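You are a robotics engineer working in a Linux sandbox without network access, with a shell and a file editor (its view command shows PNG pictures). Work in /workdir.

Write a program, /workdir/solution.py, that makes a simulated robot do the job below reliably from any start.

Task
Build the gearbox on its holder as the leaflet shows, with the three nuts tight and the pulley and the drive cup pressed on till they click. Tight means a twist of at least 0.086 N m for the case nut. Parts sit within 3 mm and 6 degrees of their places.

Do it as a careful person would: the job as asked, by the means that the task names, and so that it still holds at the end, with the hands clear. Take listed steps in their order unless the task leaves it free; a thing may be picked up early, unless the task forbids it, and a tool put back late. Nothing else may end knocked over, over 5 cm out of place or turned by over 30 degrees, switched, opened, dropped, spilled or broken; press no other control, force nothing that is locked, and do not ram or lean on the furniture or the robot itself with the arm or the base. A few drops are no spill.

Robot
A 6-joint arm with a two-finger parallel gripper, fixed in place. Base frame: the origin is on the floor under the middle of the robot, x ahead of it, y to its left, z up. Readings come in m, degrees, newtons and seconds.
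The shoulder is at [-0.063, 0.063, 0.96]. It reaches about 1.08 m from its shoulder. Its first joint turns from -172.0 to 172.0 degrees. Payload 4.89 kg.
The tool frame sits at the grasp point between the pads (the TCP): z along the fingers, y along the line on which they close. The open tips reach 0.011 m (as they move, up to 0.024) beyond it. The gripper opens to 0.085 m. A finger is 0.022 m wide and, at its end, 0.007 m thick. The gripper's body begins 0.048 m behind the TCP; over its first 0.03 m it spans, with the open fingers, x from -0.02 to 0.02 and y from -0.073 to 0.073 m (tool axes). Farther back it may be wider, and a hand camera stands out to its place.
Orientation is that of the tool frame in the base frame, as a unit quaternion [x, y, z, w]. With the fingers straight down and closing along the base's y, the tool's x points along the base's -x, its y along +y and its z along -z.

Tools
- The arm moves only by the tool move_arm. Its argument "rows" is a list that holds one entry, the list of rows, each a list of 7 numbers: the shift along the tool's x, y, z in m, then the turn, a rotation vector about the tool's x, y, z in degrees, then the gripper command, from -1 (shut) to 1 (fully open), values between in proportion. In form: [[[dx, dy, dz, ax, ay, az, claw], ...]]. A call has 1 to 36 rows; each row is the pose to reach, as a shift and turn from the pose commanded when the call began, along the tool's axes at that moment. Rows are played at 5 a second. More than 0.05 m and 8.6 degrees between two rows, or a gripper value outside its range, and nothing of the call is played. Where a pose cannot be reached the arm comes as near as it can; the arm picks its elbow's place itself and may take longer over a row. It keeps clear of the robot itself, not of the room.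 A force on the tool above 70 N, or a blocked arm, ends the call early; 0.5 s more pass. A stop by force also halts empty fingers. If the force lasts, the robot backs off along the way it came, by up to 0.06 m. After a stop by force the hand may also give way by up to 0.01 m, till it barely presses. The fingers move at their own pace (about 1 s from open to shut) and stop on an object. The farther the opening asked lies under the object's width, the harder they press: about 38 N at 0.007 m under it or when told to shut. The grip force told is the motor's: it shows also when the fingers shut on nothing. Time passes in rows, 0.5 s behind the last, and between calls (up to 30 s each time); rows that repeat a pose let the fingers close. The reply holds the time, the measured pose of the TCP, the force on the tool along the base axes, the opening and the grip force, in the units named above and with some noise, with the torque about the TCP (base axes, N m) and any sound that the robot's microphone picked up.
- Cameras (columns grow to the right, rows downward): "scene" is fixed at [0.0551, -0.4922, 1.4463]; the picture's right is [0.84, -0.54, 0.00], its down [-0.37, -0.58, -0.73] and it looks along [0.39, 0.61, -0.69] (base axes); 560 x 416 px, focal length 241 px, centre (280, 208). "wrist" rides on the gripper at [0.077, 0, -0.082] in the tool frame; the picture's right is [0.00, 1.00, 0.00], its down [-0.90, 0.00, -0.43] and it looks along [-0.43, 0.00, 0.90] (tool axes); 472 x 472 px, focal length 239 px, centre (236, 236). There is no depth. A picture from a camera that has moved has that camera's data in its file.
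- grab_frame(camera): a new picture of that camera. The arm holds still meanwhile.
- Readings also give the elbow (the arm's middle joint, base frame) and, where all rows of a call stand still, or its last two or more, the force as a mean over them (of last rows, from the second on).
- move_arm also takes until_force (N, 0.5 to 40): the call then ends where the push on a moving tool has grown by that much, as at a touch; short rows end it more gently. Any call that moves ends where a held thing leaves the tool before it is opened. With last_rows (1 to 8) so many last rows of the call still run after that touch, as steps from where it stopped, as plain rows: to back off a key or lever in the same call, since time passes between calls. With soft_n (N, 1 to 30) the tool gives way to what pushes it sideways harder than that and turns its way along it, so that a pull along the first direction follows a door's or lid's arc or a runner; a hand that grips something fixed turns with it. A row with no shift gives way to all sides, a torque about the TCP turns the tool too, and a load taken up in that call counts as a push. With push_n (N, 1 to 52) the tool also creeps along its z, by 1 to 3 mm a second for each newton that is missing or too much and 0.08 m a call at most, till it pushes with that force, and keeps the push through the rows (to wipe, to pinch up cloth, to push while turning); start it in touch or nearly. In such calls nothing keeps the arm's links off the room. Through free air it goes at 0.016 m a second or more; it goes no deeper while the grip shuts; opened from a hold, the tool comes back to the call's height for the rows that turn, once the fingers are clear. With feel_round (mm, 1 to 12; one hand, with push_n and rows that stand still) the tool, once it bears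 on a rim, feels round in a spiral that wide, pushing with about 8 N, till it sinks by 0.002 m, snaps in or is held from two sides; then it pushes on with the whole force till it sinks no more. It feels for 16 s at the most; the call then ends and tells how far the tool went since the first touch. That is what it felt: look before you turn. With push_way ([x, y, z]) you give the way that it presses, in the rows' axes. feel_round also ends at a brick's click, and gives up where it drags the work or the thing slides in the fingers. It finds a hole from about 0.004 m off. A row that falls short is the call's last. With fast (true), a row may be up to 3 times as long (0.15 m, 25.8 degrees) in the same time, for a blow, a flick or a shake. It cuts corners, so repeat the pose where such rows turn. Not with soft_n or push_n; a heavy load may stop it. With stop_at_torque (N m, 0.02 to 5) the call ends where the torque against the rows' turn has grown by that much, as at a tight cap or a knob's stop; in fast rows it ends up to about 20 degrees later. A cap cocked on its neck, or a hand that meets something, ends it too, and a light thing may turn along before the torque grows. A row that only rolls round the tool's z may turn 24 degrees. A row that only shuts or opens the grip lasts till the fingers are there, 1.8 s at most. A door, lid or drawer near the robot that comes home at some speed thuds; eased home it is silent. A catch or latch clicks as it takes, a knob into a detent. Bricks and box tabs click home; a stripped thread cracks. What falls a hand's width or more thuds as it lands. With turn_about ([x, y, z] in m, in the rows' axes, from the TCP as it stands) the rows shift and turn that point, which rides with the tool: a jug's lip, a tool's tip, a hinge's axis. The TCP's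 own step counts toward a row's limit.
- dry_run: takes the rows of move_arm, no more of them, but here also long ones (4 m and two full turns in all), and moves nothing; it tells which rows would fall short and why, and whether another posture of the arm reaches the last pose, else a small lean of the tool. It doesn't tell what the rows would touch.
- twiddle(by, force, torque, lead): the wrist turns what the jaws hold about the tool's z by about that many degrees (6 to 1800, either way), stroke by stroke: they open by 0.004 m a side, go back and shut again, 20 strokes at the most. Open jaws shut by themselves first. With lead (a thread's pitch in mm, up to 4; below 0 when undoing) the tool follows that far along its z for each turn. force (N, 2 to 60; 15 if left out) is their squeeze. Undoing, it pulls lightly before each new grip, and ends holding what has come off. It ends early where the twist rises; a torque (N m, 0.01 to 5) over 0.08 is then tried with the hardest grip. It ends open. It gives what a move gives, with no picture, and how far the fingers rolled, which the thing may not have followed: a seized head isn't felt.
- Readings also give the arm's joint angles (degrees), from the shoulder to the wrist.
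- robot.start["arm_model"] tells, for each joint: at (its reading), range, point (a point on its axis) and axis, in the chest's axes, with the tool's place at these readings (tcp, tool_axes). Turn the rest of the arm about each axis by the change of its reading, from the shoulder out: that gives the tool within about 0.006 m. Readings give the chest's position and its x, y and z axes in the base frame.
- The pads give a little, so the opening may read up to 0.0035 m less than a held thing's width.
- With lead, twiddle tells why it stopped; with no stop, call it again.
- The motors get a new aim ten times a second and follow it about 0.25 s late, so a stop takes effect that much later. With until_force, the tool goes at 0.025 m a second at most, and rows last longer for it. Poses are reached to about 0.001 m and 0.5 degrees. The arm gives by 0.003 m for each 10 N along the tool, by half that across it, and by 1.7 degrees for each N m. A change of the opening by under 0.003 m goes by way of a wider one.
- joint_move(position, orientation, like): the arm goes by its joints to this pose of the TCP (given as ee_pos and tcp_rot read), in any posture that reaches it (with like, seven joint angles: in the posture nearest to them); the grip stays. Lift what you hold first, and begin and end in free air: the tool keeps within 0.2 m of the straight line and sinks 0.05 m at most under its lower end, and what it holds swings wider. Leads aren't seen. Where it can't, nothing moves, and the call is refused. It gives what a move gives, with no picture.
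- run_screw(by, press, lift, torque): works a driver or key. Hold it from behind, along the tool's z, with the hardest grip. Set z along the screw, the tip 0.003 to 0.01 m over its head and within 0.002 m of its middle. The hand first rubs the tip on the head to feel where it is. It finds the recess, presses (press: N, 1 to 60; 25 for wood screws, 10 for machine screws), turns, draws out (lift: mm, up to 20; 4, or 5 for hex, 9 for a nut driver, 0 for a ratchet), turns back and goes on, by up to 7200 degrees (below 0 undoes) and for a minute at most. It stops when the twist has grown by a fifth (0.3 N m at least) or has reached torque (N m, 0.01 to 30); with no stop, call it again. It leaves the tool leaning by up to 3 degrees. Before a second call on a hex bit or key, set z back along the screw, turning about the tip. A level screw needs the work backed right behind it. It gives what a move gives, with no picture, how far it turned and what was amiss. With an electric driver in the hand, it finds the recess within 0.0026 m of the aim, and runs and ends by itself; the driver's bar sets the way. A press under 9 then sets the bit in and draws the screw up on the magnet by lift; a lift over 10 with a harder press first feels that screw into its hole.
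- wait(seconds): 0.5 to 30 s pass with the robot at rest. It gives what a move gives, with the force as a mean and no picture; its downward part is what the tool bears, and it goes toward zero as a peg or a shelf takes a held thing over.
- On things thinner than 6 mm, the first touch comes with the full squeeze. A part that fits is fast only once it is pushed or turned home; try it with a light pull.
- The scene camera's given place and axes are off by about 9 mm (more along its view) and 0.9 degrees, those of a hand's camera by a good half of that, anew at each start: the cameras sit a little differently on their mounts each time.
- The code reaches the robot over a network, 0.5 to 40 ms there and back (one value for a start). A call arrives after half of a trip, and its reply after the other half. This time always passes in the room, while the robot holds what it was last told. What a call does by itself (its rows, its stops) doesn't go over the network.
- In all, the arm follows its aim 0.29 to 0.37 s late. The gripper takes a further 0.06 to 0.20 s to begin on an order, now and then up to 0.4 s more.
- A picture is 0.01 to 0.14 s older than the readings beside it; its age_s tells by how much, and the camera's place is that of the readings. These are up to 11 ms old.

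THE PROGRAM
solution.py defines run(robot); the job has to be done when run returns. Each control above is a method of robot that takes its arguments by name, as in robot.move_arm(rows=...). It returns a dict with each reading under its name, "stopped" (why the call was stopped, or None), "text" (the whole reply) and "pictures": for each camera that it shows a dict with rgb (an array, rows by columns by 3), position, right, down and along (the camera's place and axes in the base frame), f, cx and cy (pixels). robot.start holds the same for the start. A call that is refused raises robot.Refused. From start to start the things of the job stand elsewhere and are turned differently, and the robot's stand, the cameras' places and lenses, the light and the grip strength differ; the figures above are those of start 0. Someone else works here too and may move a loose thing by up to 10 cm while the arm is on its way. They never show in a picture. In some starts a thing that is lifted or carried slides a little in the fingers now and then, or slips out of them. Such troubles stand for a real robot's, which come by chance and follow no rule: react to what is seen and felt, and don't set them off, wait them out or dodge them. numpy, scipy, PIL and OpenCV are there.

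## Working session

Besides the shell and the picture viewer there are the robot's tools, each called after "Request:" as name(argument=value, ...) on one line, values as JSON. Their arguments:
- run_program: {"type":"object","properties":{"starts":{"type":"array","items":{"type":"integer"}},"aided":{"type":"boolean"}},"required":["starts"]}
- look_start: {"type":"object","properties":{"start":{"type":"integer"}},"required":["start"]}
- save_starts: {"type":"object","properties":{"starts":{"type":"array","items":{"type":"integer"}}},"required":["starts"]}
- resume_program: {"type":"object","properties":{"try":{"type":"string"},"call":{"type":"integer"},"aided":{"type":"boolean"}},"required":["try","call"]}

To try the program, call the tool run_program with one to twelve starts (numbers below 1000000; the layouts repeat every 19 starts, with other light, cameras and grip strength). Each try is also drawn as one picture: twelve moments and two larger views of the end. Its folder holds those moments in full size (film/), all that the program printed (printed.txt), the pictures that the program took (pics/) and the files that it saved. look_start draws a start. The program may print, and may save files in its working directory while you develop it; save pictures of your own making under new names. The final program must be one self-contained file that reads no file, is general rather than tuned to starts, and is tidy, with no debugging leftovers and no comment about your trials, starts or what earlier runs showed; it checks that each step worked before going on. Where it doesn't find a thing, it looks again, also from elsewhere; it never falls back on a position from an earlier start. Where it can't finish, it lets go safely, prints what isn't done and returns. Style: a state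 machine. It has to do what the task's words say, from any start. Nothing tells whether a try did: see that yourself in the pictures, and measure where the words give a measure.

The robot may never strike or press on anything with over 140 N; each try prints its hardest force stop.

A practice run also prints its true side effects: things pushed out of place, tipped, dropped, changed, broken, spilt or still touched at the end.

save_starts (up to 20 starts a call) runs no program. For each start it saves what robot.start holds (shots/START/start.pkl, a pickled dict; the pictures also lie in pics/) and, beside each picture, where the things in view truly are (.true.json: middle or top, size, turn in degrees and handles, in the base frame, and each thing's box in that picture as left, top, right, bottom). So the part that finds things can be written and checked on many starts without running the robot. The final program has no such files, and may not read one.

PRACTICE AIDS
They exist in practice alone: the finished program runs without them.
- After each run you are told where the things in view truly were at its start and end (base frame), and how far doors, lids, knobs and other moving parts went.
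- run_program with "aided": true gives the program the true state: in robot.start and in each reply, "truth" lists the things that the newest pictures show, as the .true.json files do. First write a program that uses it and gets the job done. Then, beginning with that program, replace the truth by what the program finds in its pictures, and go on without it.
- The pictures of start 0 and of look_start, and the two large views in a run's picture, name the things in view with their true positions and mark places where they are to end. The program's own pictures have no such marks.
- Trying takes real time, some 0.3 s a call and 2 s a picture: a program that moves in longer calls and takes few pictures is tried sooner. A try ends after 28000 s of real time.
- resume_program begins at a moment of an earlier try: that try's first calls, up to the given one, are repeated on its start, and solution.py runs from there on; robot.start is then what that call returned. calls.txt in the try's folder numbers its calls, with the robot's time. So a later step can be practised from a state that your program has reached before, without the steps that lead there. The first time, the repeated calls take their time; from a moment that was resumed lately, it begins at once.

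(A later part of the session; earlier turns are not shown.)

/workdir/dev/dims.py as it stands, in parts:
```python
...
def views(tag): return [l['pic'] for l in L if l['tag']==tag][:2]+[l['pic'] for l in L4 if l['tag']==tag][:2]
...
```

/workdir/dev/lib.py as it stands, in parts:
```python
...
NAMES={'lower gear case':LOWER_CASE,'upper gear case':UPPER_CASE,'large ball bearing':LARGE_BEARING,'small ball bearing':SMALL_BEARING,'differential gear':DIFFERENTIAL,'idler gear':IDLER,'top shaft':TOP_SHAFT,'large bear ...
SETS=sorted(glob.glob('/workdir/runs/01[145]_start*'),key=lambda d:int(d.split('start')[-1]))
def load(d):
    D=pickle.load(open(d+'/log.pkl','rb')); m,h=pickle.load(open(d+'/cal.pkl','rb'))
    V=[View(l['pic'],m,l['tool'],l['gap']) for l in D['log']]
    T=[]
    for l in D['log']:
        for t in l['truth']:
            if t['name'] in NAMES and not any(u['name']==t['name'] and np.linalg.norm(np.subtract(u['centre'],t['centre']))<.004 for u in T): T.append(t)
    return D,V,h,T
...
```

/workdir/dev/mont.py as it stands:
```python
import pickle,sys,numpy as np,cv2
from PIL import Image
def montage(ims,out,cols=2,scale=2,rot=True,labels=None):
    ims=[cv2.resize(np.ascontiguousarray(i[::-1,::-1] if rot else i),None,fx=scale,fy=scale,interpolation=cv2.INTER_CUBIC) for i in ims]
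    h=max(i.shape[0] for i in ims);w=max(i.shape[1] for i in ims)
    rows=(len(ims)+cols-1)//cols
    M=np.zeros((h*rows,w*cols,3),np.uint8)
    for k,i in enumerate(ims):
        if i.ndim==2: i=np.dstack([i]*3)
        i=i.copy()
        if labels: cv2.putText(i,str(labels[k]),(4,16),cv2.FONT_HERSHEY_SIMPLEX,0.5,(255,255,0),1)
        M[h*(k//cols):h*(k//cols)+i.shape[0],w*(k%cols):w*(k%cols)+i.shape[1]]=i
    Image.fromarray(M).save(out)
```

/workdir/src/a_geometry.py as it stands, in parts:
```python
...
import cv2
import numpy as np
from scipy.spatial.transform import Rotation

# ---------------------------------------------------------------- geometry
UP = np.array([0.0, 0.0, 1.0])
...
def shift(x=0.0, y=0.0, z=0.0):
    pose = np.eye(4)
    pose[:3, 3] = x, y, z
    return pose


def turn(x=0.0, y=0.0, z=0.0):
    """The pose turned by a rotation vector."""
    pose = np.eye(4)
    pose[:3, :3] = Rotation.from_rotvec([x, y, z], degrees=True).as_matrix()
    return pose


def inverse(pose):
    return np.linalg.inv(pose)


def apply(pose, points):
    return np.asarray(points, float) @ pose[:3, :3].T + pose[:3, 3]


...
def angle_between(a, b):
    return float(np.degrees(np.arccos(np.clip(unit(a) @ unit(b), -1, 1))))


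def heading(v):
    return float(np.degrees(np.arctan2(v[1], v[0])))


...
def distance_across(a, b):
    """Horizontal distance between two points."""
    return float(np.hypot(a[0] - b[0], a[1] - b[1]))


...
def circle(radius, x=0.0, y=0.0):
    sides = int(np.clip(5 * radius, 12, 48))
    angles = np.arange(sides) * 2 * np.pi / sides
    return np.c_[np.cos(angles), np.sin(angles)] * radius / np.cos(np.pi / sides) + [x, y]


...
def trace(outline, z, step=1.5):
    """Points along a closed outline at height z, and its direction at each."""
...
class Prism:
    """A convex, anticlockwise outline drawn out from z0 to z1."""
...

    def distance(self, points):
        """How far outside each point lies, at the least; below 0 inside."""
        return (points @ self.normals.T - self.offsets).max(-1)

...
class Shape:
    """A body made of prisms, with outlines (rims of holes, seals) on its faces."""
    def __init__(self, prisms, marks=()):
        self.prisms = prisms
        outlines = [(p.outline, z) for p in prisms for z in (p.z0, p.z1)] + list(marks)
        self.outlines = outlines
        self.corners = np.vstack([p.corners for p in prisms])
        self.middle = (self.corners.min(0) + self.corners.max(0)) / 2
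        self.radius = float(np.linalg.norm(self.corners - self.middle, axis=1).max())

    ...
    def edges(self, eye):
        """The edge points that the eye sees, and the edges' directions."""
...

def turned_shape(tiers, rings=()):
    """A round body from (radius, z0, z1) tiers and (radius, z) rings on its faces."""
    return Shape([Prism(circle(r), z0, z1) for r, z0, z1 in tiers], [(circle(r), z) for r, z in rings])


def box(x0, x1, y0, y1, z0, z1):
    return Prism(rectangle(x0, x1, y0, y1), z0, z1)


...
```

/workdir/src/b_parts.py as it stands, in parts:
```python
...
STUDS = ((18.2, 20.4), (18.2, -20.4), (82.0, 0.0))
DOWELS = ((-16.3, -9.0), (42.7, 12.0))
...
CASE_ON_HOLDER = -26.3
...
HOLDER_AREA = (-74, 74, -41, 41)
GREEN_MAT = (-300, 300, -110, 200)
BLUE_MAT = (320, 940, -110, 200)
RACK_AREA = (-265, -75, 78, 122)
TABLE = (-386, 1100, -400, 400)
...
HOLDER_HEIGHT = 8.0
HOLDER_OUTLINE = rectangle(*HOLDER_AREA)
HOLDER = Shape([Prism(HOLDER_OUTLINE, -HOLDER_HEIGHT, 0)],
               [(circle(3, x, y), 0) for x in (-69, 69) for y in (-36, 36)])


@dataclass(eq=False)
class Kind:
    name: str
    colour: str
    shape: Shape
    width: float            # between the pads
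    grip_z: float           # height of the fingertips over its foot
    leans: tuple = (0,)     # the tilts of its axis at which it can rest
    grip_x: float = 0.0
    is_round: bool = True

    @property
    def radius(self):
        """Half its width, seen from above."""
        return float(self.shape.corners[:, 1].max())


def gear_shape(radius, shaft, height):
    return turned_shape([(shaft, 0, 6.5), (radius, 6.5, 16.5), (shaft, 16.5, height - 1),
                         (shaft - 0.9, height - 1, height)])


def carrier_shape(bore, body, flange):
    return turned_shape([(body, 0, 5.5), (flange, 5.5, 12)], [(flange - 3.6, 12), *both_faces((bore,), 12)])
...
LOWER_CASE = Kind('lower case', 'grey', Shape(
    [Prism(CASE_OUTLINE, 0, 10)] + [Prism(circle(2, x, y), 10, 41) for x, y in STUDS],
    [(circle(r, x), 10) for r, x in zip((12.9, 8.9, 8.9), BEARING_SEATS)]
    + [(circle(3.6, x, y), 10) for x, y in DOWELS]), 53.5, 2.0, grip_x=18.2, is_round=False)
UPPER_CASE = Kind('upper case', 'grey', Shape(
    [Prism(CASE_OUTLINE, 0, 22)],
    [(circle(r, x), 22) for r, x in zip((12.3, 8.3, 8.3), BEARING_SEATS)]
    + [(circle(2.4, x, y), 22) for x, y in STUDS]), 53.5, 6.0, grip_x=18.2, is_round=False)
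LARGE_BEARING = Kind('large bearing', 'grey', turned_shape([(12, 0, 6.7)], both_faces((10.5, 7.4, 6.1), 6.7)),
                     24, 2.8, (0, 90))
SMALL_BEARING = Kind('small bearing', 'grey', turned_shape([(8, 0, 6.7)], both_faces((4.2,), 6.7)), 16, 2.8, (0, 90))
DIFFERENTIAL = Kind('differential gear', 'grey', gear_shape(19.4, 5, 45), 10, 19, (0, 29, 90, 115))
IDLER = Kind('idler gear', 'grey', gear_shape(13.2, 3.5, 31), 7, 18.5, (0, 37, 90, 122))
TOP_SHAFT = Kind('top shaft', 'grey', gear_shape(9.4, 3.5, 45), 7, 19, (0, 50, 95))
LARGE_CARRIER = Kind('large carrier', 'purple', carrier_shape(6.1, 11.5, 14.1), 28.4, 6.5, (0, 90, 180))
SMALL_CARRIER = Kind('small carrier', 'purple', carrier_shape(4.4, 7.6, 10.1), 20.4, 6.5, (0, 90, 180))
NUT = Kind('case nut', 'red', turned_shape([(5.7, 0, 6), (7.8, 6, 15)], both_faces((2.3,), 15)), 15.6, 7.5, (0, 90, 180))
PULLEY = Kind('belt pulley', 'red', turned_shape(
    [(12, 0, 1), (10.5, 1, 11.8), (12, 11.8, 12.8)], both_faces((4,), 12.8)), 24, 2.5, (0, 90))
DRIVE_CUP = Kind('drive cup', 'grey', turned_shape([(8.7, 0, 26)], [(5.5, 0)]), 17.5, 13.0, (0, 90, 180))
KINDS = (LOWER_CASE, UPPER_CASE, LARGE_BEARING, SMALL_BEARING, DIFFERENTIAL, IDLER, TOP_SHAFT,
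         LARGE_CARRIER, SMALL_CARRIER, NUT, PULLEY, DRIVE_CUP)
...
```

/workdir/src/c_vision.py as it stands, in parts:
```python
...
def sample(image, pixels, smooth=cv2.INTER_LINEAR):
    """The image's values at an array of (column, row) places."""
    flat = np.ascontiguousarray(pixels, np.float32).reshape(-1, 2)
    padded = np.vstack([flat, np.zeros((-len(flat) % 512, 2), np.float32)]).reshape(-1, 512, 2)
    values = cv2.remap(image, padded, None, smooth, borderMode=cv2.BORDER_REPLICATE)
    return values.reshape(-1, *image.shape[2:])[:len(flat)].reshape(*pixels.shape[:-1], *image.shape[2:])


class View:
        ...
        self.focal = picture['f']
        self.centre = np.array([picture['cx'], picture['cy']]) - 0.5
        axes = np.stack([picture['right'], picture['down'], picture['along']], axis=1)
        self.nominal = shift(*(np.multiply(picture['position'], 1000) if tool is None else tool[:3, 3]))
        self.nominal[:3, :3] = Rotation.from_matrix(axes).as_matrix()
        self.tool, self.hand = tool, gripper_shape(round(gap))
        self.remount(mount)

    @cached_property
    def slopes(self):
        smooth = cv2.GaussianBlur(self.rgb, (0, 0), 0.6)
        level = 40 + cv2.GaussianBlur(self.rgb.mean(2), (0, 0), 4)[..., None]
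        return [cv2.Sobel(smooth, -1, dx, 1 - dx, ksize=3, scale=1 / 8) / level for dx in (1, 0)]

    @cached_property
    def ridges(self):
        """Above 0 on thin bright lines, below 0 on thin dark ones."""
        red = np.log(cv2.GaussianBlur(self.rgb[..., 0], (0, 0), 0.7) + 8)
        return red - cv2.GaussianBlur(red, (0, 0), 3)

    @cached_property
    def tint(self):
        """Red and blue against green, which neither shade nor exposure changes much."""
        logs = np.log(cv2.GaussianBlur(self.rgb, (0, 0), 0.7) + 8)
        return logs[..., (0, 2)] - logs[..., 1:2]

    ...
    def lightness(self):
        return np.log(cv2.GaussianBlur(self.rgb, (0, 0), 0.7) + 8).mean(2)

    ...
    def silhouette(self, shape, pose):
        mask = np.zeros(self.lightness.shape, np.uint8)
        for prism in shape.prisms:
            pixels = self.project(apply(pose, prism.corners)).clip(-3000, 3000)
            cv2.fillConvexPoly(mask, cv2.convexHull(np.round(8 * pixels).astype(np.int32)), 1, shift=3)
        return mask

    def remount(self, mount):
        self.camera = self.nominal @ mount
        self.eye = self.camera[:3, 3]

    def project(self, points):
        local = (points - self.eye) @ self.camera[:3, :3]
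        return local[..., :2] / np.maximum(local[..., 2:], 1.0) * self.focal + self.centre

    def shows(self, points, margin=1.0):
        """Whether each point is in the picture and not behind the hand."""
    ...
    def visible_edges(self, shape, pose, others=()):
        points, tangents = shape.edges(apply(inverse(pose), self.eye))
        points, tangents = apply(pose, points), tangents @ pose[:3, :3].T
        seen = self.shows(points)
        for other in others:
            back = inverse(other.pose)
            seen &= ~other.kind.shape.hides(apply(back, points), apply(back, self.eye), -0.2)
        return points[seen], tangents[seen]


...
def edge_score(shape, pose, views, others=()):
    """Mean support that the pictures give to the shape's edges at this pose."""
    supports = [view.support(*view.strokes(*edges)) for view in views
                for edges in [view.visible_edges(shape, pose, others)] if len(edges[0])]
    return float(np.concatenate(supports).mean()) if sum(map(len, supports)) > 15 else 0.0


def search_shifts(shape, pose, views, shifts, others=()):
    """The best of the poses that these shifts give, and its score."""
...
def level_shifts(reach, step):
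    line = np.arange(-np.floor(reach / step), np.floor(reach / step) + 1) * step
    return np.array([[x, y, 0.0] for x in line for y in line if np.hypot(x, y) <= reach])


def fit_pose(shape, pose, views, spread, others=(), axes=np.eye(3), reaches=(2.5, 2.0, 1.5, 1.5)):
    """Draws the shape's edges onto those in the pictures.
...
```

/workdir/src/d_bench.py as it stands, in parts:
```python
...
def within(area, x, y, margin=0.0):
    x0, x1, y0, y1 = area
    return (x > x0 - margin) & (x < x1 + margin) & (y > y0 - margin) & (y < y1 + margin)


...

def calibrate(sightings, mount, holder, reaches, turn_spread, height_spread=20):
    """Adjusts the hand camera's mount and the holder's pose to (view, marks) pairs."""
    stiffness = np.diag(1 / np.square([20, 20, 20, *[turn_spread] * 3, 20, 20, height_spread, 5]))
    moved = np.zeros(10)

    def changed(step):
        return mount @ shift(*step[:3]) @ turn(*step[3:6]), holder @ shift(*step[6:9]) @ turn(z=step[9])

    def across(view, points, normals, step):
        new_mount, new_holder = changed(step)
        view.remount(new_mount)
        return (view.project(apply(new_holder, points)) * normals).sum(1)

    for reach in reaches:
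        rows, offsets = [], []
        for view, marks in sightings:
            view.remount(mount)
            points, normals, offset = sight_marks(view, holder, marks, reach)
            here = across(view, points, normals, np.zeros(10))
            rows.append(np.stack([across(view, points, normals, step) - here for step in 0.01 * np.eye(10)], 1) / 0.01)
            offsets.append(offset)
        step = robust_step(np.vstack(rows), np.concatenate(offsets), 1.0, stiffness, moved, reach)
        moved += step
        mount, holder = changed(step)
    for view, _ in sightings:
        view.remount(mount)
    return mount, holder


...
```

```bash
cd /workdir; python3 - <<'E'
s=open('src/a_geometry.py').read()
s=s.replace('''    def distance(self, points):
        return np.min([p.distance(points) for p in self.prisms], axis=0)
''','''    @cached_property
    def skin(self):
        """Points spread over the walls."""
        step = max(3.0, self.radius / 30)
        return np.vstack([trace(p.outline, z, step)[0] for p in self.prisms
                          for z in np.linspace(p.z0, p.z1, 2 + int((p.z1 - p.z0) / step))] + [self.corners])

    def distance(self, points):
        return np.min([p.distance(points) for p in self.prisms], axis=0)
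''')
s=s.replace('''def turned_shape(tiers''','''@dataclass(eq=False)
class Solid:
    """A shape at a pose."""
    shape: Shape
    pose: np.ndarray

    @property
    def middle(self):
        return apply(self.pose, self.shape.middle)

    def gap_to(self, other, far=30.0):
        """The room between the two, counted up to far; below 0 where they overlap."""
        gap = far
        if np.linalg.norm(self.middle - other.middle) < self.shape.radius + other.shape.radius + far:
            there = inverse(self.pose) @ other.pose
            for shape, points in ((self.shape, apply(there, other.shape.skin)),
                                  (other.shape, apply(inverse(there), self.shape.corners))):
                points = points[np.all((points > shape.low - far) & (points < shape.high + far), axis=1)]
                gap = min(gap, shape.distance(points).min(initial=far))
        return float(gap)


def turned_shape(tiers''')
s=s.replace('''        outlines = [(p.outline, z) for p in prisms for z in (p.z0, p.z1)] + list(marks)
        self.outlines = outlines
''','''        self.outlines = [(p.outline, z) for p in prisms for z in (p.z0, p.z1)] + list(marks)
''').replace('''        self.middle = (self.corners.min(0) + self.corners.max(0)) / 2
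''','''        self.low, self.high = self.corners.min(0), self.corners.max(0)
        self.middle = (self.low + self.high) / 2
''')
open('src/a_geometry.py','w').write(s)

s=open('src/b_parts.py').read()
s=s[:s.index('@dataclass(eq=False)\nclass Body')]+'''class Part(Solid):
    """A part where it was seen last, and how well the pictures bore it out."""

    def __init__(self, kind, pose, likeness=1.0):
        super().__init__(kind.shape, pose)
        self.kind, self.likeness = kind, likeness

    @property
    def lean(self):
        return angle_between(self.pose[:3, 2], UP)


@dataclass(eq=False)
class Step:
    """One part to be fitted. Places are given in the lower case's frame."""
    kind: Kind
    place: tuple            # of its foot
    entry: float            # how far over its place it first meets a close fit
    slack: float = 1.5      # how far over its place the fingers may let it go
    closing: float = 90.0   # heading of the line on which the fingers close
    sweep: float = 0.0      # how far the fingers may turn either way from that

    def __str__(self):
        return f'{self.kind.name} at {self.place[0]:g}, {self.place[1]:g} mm'


def nut_step(x, y):
    """The fingers keep to both sides of the line to the nearest tall shaft."""
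    shaft = min((0.0, 56.0), key=lambda u: abs(u - x))
    return Step(NUT, (x, y, 32), 9, 5.5, heading((shaft - x, -y)) + 90, 42)


STEPS = [Step(LOWER_CASE, (0, 0, 0), 9),
         Step(SMALL_BEARING, (56, 0, 6), 4, 2.2), Step(SMALL_BEARING, (33, 0, 6), 4, 2.2),
         Step(LARGE_BEARING, (0, 0, 6), 4, 2.2),
         Step(TOP_SHAFT, (56, 0, 6.3), 7), Step(IDLER, (33, 0, 6.3), 7), Step(DIFFERENTIAL, (0, 0, 6.3), 7),
         Step(UPPER_CASE, (0, 0, 10), 32),
         Step(SMALL_CARRIER, (56, 0, 26.5), 25.5), Step(SMALL_CARRIER, (33, 0, 26.5), 11.5),
         Step(LARGE_CARRIER, (0, 0, 26.5), 25.5),
         *(nut_step(x, y) for x, y in STUDS),
         Step(DRIVE_CUP, (0, 0, 39.5), 13), Step(PULLEY, (56, 0, 39.5), 13)]
'''
s=s.replace('''HOLDER = Shape([Prism(HOLDER_OUTLINE, -HOLDER_HEIGHT, 0)],
               [(circle(3, x, y), 0) for x in (-69, 69) for y in (-36, 36)])
''','')
s=s.replace("return float(self.shape.corners[:, 1].max())","return float(self.shape.high[1])")
open('src/b_parts.py','w').write(s)
s=open('src/c_vision.py').read()
s=s.replace("other.kind.shape.hides","other.shape.hides")
open('src/c_vision.py','w').write(s)
s=open('src/d_bench.py').read()
s=s.replace("turn_spread, height_spread=20","turn_spread").replace("height_spread, 5","20, 5")
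open('src/d_bench.py','w').write(s)
E
cat > src/f_room.py <<'E'

# ---------------------------------------------------------------- what lies where

WOOD, GREEN, BLUE, STEEL, BEECH = (0.14, -0.28), (-0.26, -0.21), (-0.27, 0.2), (0.0, 0.0), (0.21, -0.41)
PART_TINTS = {'grey': (-0.03, -0.06), 'purple': (0.2, 0.25), 'red': (0.7, -0.3)}
# Area, height and tint of each level surface; later ones cover earlier ones.
SURFACES = ((TABLE, -10, WOOD), (GREEN_MAT, -8, GREEN), (BLUE_MAT, -8, BLUE),
            (RACK_AREA, 4, BEECH), (HOLDER_AREA, 0, STEEL))
# Area and height of the room that the jobs next door take up.
OTHER_JOBS = (((-900, -420, -150, 400), 100), ((425, 950, -110, 200), 25), ((570, 950, -110, 200), 110))
LEAFLET_FOOT = 198.0
WORK_AREA = (-384, 415, -370, 330)
PLAIN_MATCH, LEAST_MATCH = 0.95, 0.6


def leaflet_solid(bench_pose, x0, x1):
    profile = np.array([[0, -10], [230, -10], [230, 262], [198, 262]]) + [LEAFLET_FOOT, 0]
    return Solid(Shape([Prism(profile, x0, x1)]), bench_pose @ turn(*[120 / np.sqrt(3)] * 3))


def best_views(views, point, radius, count=4):
    """The pictures that show this place whole, from near and from above."""
    ring = point + trace(circle(radius), 0, 5)[0][::3]
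    merits = [view.shows(np.vstack([ring, ring + 20 * UP])).mean() ** 3
              * (view.eye[2] - point[2]) / np.sum(np.square(view.eye - point)) for view in views]
    return [views[k] for k in np.argsort(merits)[::-1][:count] if merits[k] > max(0.3 * max(merits), 0)]


def likeness(kind, pose, views, others):
    """How well the pictures bear out such a part there, by edges, outline and colour; about 1 if it is there."""
    inside, outside, tints = [np.zeros(1)], [np.zeros(1)], [np.zeros((1, 2))]
    for view in views:
        free = view.clear_of(others)
        depth = np.linalg.norm(view.eye - pose[:3, 3])
        apart = cv2.distanceTransform(1 - view.silhouette(kind.shape, pose), cv2.DIST_L2, 3) * depth / view.focal
        inside.append(view.standout[free & (apart == 0)])
        outside.append(view.standout[free & (apart > 2) & (apart < 5)])
        tints.append(view.tint[free & (apart == 0)] - view.cast)
    tint = np.median(np.vstack(tints), axis=0)
    colour = min(PART_TINTS, key=lambda name: np.linalg.norm(tint - PART_TINTS[name]))
    outline = np.concatenate(inside).mean() - np.concatenate(outside).mean()
    return edge_score(kind.shape, pose, views, others) + 0.5 * outline - 0.15 * (colour != kind.colour)


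class Bench:
    """The holder's pose, the fixed things round it, and the parts."""

    def __init__(self, pose):
        self.pose = pose
        self.loose, self.fitted = [], []
        blocks = [(area, top) for area, top, _ in SURFACES] + list(OTHER_JOBS)
        self.fixed = [Solid(Shape([box(*area, -20, top)]), pose) for area, top in blocks]
        self.fixed += [Solid(Shape([Prism(circle(3, x + CASE_ON_HOLDER, y), 0, 8) for x, y in DOWELS]), pose),
                       leaflet_solid(pose, 395, 850)]
        self.leaflet = leaflet_solid(pose, *TABLE[:2])

    @property
    def top(self):
        return self.pose[2, 3]

    @property
    def case(self):
        """The lower case's pose on the holder."""
        return self.pose @ shift(CASE_ON_HOLDER)

    def local(self, points):
        return apply(inverse(self.pose), points)

    def height(self, points):
        """Height of the bench, or of the fitted cases, under each point."""
        x, y, _ = np.moveaxis(self.local(points), -1, 0)
        heights = np.full(x.shape, float(SURFACES[0][1]))
        for area, top, _ in SURFACES[1:]:
            heights[within(area, x, y)] = top
        for part in self.fitted:
            if not part.kind.is_round:
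                block = part.shape.prisms[0]
                over = block.distance(apply(inverse(part.pose), points) * [1, 1, 0] + UP) < 0
                heights[over] = part.pose[2, 3] + block.z1 - self.top
        return heights + self.top

    def lower(self, shape, pose):
        """The pose, moved up or down till the shape rests."""
        corners = apply(pose, shape.corners)
        return shift(z=(self.height(corners) - corners[:, 2]).max()) @ pose

    def fixed_gap(self, solid):
        """The room between a solid and all that cannot be moved aside."""
        return min(solid.gap_to(other) for other in [*self.fixed, self.leaflet, *self.fitted])

    def gap(self, solid, without=None):
        return min([self.fixed_gap(solid)] + [solid.gap_to(part) for part in self.loose if part is not without])

    def neighbours(self, point, without=None):
        return [part for part in self.loose + self.fitted
                if part is not without and distance_across(part.middle, point) < part.shape.radius + 70]

    def study(self, view):
        """Notes in the view its colour cast and, from 0 to 1, how unlike the bare bench each pixel looks."""
        camera = (inverse(self.pose) @ view.camera).astype(np.float32)
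        rays = view.rays @ camera[:3, :3].T
        slant = np.moveaxis(rays[..., :2] / np.maximum(-rays[..., 2:], 1e-3), -1, 0)

        def on(area, top, margin):
            return within(area, *(camera[:2, 3, None, None] + (camera[2, 3] - top) * slant), margin)

        covered, faces = ~view.open_sight, []
        for area, top, tint in SURFACES[::-1]:
            face = on(area, top, -1) & ~covered
            faces.append((face, (on(area, top, 2) | on(area, -HOLDER_HEIGHT, 2)) & ~covered, tint))
            covered = covered | face
        bare = view.clear_of([self.leaflet, *self.fitted])
        casts = [view.tint[face & bare][::7] - tint for face, _, tint in faces]
        view.cast = np.median(np.vstack(casts + [np.zeros((1, 2))]), axis=0)
        view.standout = np.ones(covered.shape, np.float32)
        for face, near, tint in faces:
            usual, dark = view.cast + tint, -np.inf
            if (face & bare).sum() > 3000:
                usual = np.median(view.tint[face & bare][::7], axis=0)
                dark = np.median(view.lightness[face & bare][::7]) - 0.7
            unlike = np.maximum(np.linalg.norm(view.tint[near] - usual, axis=-1) / 0.1 - 1,
                                (dark - view.lightness[near]) / 0.2)
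            view.standout[near] = np.minimum(view.standout[near], unlike.clip(0, 1))
        return view

    def top_view(self, views, area, known):
        """Points 2 mm apart over the area, and at each the share of the pictures that show something new there."""
        x, y = np.meshgrid(np.arange(*area[:2], 2.0), np.arange(*area[2:], 2.0))
        points = apply(self.pose, np.dstack([x, y, np.zeros_like(x)]))
        points[..., 2] = self.height(points) + 4
        total, weights = np.zeros(x.shape), np.zeros(x.shape)
        for view in views:
            pixels, distance = view.project(points), np.linalg.norm(view.eye - points, axis=-1)
            steep = view.eye[2] - points[..., 2] > 0.6 * distance
            weight = sample(view.clear_of(known).astype(np.float32), pixels) * steep * (200 / distance) ** 2
            total += weight * sample(view.standout, pixels)
            weights += weight
        return points, total / (weights + 0.03)

    def find_leaflet(self, views):
        """Narrows the leaflet from the table's width to its own."""
        x0, x1 = WORK_AREA[:2]
        taken = self.top_view(views, (x0, x1, LEAFLET_FOOT + 35, LEAFLET_FOOT + 45), [])[1].mean(0) > 0.5
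        labels, _ = ndimage.label(ndimage.binary_closing(taken, iterations=3))
        run = x0 + 2 * np.flatnonzero(taken & (labels == labels[len(labels) // 2]))
        if len(run) > 180:
            self.leaflet = leaflet_solid(self.pose, run[0] - 6, run[-1] + 6)

    def find_parts(self, views, area, least=LEAST_MATCH):
        """Adds the parts that the pictures show in the area, beyond those that are known."""
        tried = []
        for _ in range(3):
            count = len(self.loose)
            points, share = self.top_view(views, area, [self.leaflet, *self.loose, *self.fitted])
            blobs = ndimage.binary_fill_holes(cv2.GaussianBlur(share, (0, 0), 1.25) > 0.45)
            depths = 2 * ndimage.distance_transform_edt(np.pad(blobs, 1))[1:-1, 1:-1]
            labels, number = ndimage.label(blobs)
            for depth in (depths * (labels == k + 1) for k in range(number)):
                radius = depth.max()
                seed = points[depth > radius - 0.5].mean(0)
                if radius > 4.5 and all(distance_across(seed, old) > 4 for old in tried):
                    tried.append(seed)
                    kinds = [kind for kind in KINDS if 0.55 * kind.radius < radius < 1.5 * kind.radius + 5]
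                    self.add(self.identify(kinds, [seed], 8, views), least)
            if len(self.loose) == count:
                break

    def find_on_holder(self, views):
        """Parts hardly stand out on the steel, so those that are missing are sought there by their edges."""
        seeds = apply(self.pose, [[x, y, 0] for x in (-56, -19, 19, 56) for y in (-20, 20)])
        for kind in KINDS:
            known = sum(part.kind is kind for part in self.loose + self.fitted)
            if kind.is_round and known < sum(step.kind is kind for step in STEPS):
                part = self.identify([kind], seeds, 28, views, 0.5)
                if part and edge_score(kind.shape, part.pose, best_views(views, part.middle, kind.radius),
                                       self.neighbours(part.middle)) > 0.42:
                    self.add(part, 0)

    def add(self, part, least):
        if part and part.likeness >= least:
            self.loose.append(part)

    def identify(self, kinds, seeds, reach, views, enough=PLAIN_MATCH):
        """The part, of one of these kinds and near one of the seeds, that fits the pictures best."""
        found = []
        for standing in (True, False):
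            for seed in seeds:
                seen, others = best_views(views, seed, reach + 5), self.neighbours(seed)
                found += [self.try_part(kind, lean, seed, reach, seen, others) for kind in kinds
                          for lean in kind.leans if seen and (lean % 180 == 0) == standing]
            found = [part for part in found if all(part.gap_to(other) > -2.5 for other in self.loose + self.fitted)]
            if found and max(part.likeness for part in found) > enough:
                break
        return max(found, key=lambda part: part.likeness, default=None)

    def try_part(self, kind, lean, seed, reach, views, others):
        """Such a part at such a lean, where it fits the pictures best."""
        headings = range(0, 360, 8 if not kind.is_round else 20 if lean % 180 else 360)
        bulk = np.array([kind.grip_x / 2, 0, min(11, kind.shape.middle[2])])
        poses = [self.lower(kind.shape, shift(*seed) @ turn(z=h) @ turn(y=lean) @ shift(*-bulk)) for h in headings]
        shifts = level_shifts(reach, 1.5 if len(poses) == 1 else 2.5)
        pose, _ = max((search_shifts(kind.shape, p, views, shifts, others) for p in poses), key=lambda found: found[1])
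        return self.fit(Part(kind, self.lower(kind.shape, pose)), views, others)

    def fit(self, part, views, others):
        """The part, drawn onto the pictures. A round one that stands on the bench stays standing on it."""
        rests = abs(self.lower(part.shape, part.pose) - part.pose)[2, 3] < 0.8
        stands = part.kind.is_round and rests and min(part.lean, 180 - part.lean) < 2
        pose = part.pose
        for _ in range(1 if stands else 2):
            pose = fit_pose(part.shape, pose, views, [3, 3, 0.01, 0.01, 0.01, 0.01] if stands else [3, 3, 1, 3, 3, 5], others)
        return Part(part.kind, pose, likeness(part.kind, pose, views, others))

    def refit(self, part, views):
        """The loose part as closer pictures show it."""
        others = self.neighbours(part.middle, part)
        pose, _ = search_shifts(part.shape, part.pose, views, level_shifts(4, 0.8), others)
        return self.fit(Part(part.kind, pose), views, others)
E
python3 - <<'E'
s=open('/workdir/src/c_vision.py').read()
s=s.replace('''    def remount(self, mount):''','''    def clear_of(self, solids):
        """The pixels that neither the hand nor these solids take up."""
        taken = sum((self.silhouette(s.shape, s.pose) for s in solids), np.zeros(self.lightness.shape, np.uint8))
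        return self.open_sight & (cv2.dilate(taken, np.ones((5, 5))) == 0)

    def remount(self, mount):''')
s=s.replace('''            pixels = self.project(apply(pose, prism.corners)).clip(-3000, 3000)
''','''            pixels = self.project(apply(pose, prism.corners)).clip(-1e5, 1e5)
''')
open('/workdir/src/c_vision.py','w').write(s)
s=open('/workdir/src/a_geometry.py').read()
s=s.replace("import numpy as np\n","import numpy as np\nfrom scipy import ndimage\n")
open('/workdir/src/a_geometry.py','w').write(s)
E
cat > dev/t_find.py <<'E'
exec(open('/workdir/dev/lib.py').read())
for d in [SETS[int(i)] for i in sys.argv[1:]]:
    D,V,h,T=load(d); b=Bench(h); t=time.time()
    for v in V: b.study(v)
    b.find_leaflet(V); b.find_parts(V,WORK_AREA); t1=time.time()-t; n=len(b.loose); b.find_on_holder(V)
    out=[]; used=set(); E=[]
    for i,p in enumerate(b.loose):
        tr=min(T,key=lambda t:np.linalg.norm(np.multiply(t['centre'],1000)-p.middle)+3*(NAMES[t['name']] is not p.kind)); e=np.linalg.norm(np.multiply(tr['centre'],1000)-p.middle); used.add(id(tr)); E.append(e)
        if NAMES[tr['name']] is not p.kind or e>2 or abs(p.lean-tr['tilt'])>2 or p.likeness<.8 or i>=n: out.append(f"{p.kind.name} {b.local(p.middle).round()} lean {p.lean:.0f}/{tr['tilt']} like {p.likeness:.2f} e {e:.1f} {tr['name']}")
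    out+=[f"MISSED {t['name']} {b.local(np.multiply(t['centre'],1000)).round()}" for t in T if id(t) not in used]
    print(d.split('_')[-1],len(b.loose),round(t1),round(time.time()-t),'leaflet',b.leaflet.shape.low[2],b.leaflet.shape.high[2],'median e',round(np.median(E),1),*['\n     '+o for o in out],flush=True)
E
export OMP_NUM_THREADS=1 OPENBLAS_NUM_THREADS=1; (python3 dev/t_find.py 1 5 13 > /tmp/a.txt 2>&1 & python3 dev/t_find.py 18 16 15 > /tmp/b.txt 2>&1; wait); cat /tmp/a.txt /tmp/b.txt
```

```text
start1 16 41 41 leaflet -240.0 194.0 median e 0.6 
     differential gear [-31. 107.  17.] lean 28/29 like 0.89 e 3.4 differential gear 
     MISSED differential gear [33. 78. 15.] 
     MISSED differential gear [-28. 107.  14.]
start5 16 34 38 leaflet -224.0 214.0 median e 0.6 
     small bearing [-35. -32.   3.] lean 0/0 like 0.57 e 23.1 small ball bearing 
     top shaft [28. -3. 22.] lean 0/0 like 0.56 e 0.7 top shaft
start13 16 46 46 leaflet -232.0 206.0 median e 0.7
start18 16 49 51 leaflet -288.0 148.0 median e 0.6 
     top shaft [-99. 177.  15.] lean 0/0 like 0.79 e 0.9 top shaft 
     idler gear [34.  6. 16.] lean 0/0 like 0.51 e 0.7 idler gear
start16 16 51 51 leaflet -256.0 194.0 median e 0.6 
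     top shaft [ 88. 138.  15.] lean 0/0 like 0.80 e 1.1 top shaft
start15 16 50 50 leaflet -222.0 224.0 median e 0.5 
     top shaft [185.  45.  15.] lean 0/0 like 0.78 e 0.7 top shaft
```

```bash
cd /workdir; export OMP_NUM_THREADS=1 OPENBLAS_NUM_THREADS=1; (python3 dev/t_find.py 0 2 3 4 6 7 8 9 > /tmp/a.txt 2>&1 & python3 dev/t_find.py 10 11 12 14 17 19 20 21 > /tmp/b.txt 2>&1; wait); cat /tmp/a.txt /tmp/b.txt;  python3 -m cProfile -s cumtime dev/t_find.py 0 | head -40
```

```text
start0 16 46 46 leaflet -216.0 228.0 median e 0.6 
     top shaft [-19. 118.  15.] lean 0/0 like 0.73 e 0.8 top shaft
start2 16 42 42 leaflet -210.0 234.0 median e 0.6 
     top shaft [-42.  90.  15.] lean 0/0 like 0.76 e 0.6 top shaft
start3 16 46 46 leaflet -176.0 260.0 median e 0.7 
     top shaft [-28.  99.  15.] lean 0/0 like 0.72 e 0.6 top shaft
start4 16 40 40 leaflet -226.0 216.0 median e 0.6
start6 16 43 43 leaflet -200.0 242.0 median e 0.6
start7 16 28 28 leaflet -194.0 244.0 median e 0.6
start8 16 36 36 leaflet -216.0 224.0 median e 0.7
start9 16 44 44 leaflet -172.0 264.0 median e 0.6
start10 16 44 44 leaflet -188.0 252.0 median e 0.6
start11 16 44 44 leaflet -210.0 232.0 median e 0.6 
     differential gear [ 44. -10.  23.] lean 0/0 like 0.77 e 0.9 differential gear
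start12 16 35 35 leaflet -212.0 232.0 median e 0.5
start14 16 34 34 leaflet -230.0 212.0 median e 0.6 
     top shaft [152.  26.  15.] lean 0/0 like 0.72 e 0.6 top shaft
start17 16 33 33 leaflet -264.0 176.0 median e 0.6 
     top shaft [122. -57.  15.] lean 0/0 like 0.78 e 0.8 top shaft
start24 16 37 41 leaflet -224.0 214.0 median e 0.8 
     differential gear [-43. -41.  22.] lean 0/0 like 0.78 e 1.1 differential gear 
     small bearing [-38. -29.   3.] lean 0/0 like 0.71 e 25.4 small ball bearing 
     top shaft [28. -4. 23.] lean 0/0 like 0.50 e 0.8 top shaft
start30 16 38 38 leaflet -208.0 232.0 median e 0.6 
     differential gear [ 44. -10.  23.] lean 0/0 like 0.76 e 0.6 differential gear
start37 16 34 65 leaflet -290.0 148.0 median e 0.6 
     top shaft [-99. 177.  15.] lean 0/0 like 0.73 e 1.2 top shaft 
     idler gear [34.  6. 15.] lean 0/0 like 0.49 e 0.7 idler gear
start0 16 48 48 leaflet -216.0 228.0 median e 0.6 
     top shaft [-19. 118.  15.] lean 0/0 like 0.73 e 0.8 top shaft
         7432470 function calls (7382913 primitive calls) in 48.209 seconds

   Ordered by: cumulative time

   ncalls  tottime  percall  cumtime  percall filename:lineno(function)
    409/1    0.024    0.000   48.413   48.413 {built-in method builtins.exec}
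        1    0.001    0.001   48.413   48.413 t_find.py:1(<module>)
        1    0.010    0.010   45.294   45.294 <string>:960(find_parts)
       17    0.003    0.000   44.564    2.621 <string>:994(identify)
      235    0.024    0.000   44.171    0.188 <string>:1007(try_part)
      235    0.008    0.000   23.132    0.098 <string>:1016(fit)
14846/6222    0.011    0.000   20.694    0.003 {built-in method builtins.max}
     1420    0.005    0.000   20.686    0.015 <string>:1013(<genexpr>)
     1185    0.548    0.000   20.681    0.017 <string>:492(search_shifts)
    10080    0.303    0.000   19.769    0.002 <string>:451(visible_edges)
      275    0.669    0.002   17.116    0.062 <string>:512(fit_pose)
    25878    0.241    0.000   15.316    0.001 <string>:162(hides)
    10080    1.672    0.000   14.721    0.001 <string>:440(edge_strength)
   129390    8.464    0.000   14.550    0.000 <string>:118(hides)
    10542    0.385    0.000   10.675    0.001 <string>:425(shows)
     5680    0.175    0.000    9.065    0.002 <string>:446(support)
    21445    0.521    0.000    9.043    0.000 {built-in method builtins.sum}
   365130    8.556    0.000    8.556    0.000 {method 'reduce' of 'numpy.ufunc' objects}
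    80640    1.252    0.000    8.369    0.000 <string>:442(<genexpr>)
    10080    0.331    0.000    7.565    0.001 <string>:165(edges)
    60612    0.570    0.000    7.218    0.000 <string>:350(sample)
      235    1.704    0.007    5.951    0.025 <string>:840(likeness)
    60612    5.277    0.000    5.277    0.000 {remap}
   131290    0.112    0.000    3.062    0.000 {method 'max' of 'numpy.ndarray' objects}
   129487    0.098    0.000    2.967    0.000 {method 'min' of 'numpy.ndarray' objects}
    52793    0.645    0.000    2.965    0.000 _linalg.py:2623(norm)
   131290    0.062    0.000    2.950    0.000 _methods.py:41(_amax)
   129487    0.054    0.000    2.869    0.000 _methods.py:45(_amin)
       22    0.465    0.021    2.498    0.114 <string>:909(study)
    52978    2.289    0.000    2.289    0.000 <string>:421(project)
      127    0.001    0.000    2.282    0.018 functools.py:1009(__get__)
      235    0.010    0.000    2.141    0.009 <string>:485(edge_score)
    24384    0.651    0.000    1.683    0.000 <string>:128(contour)
```

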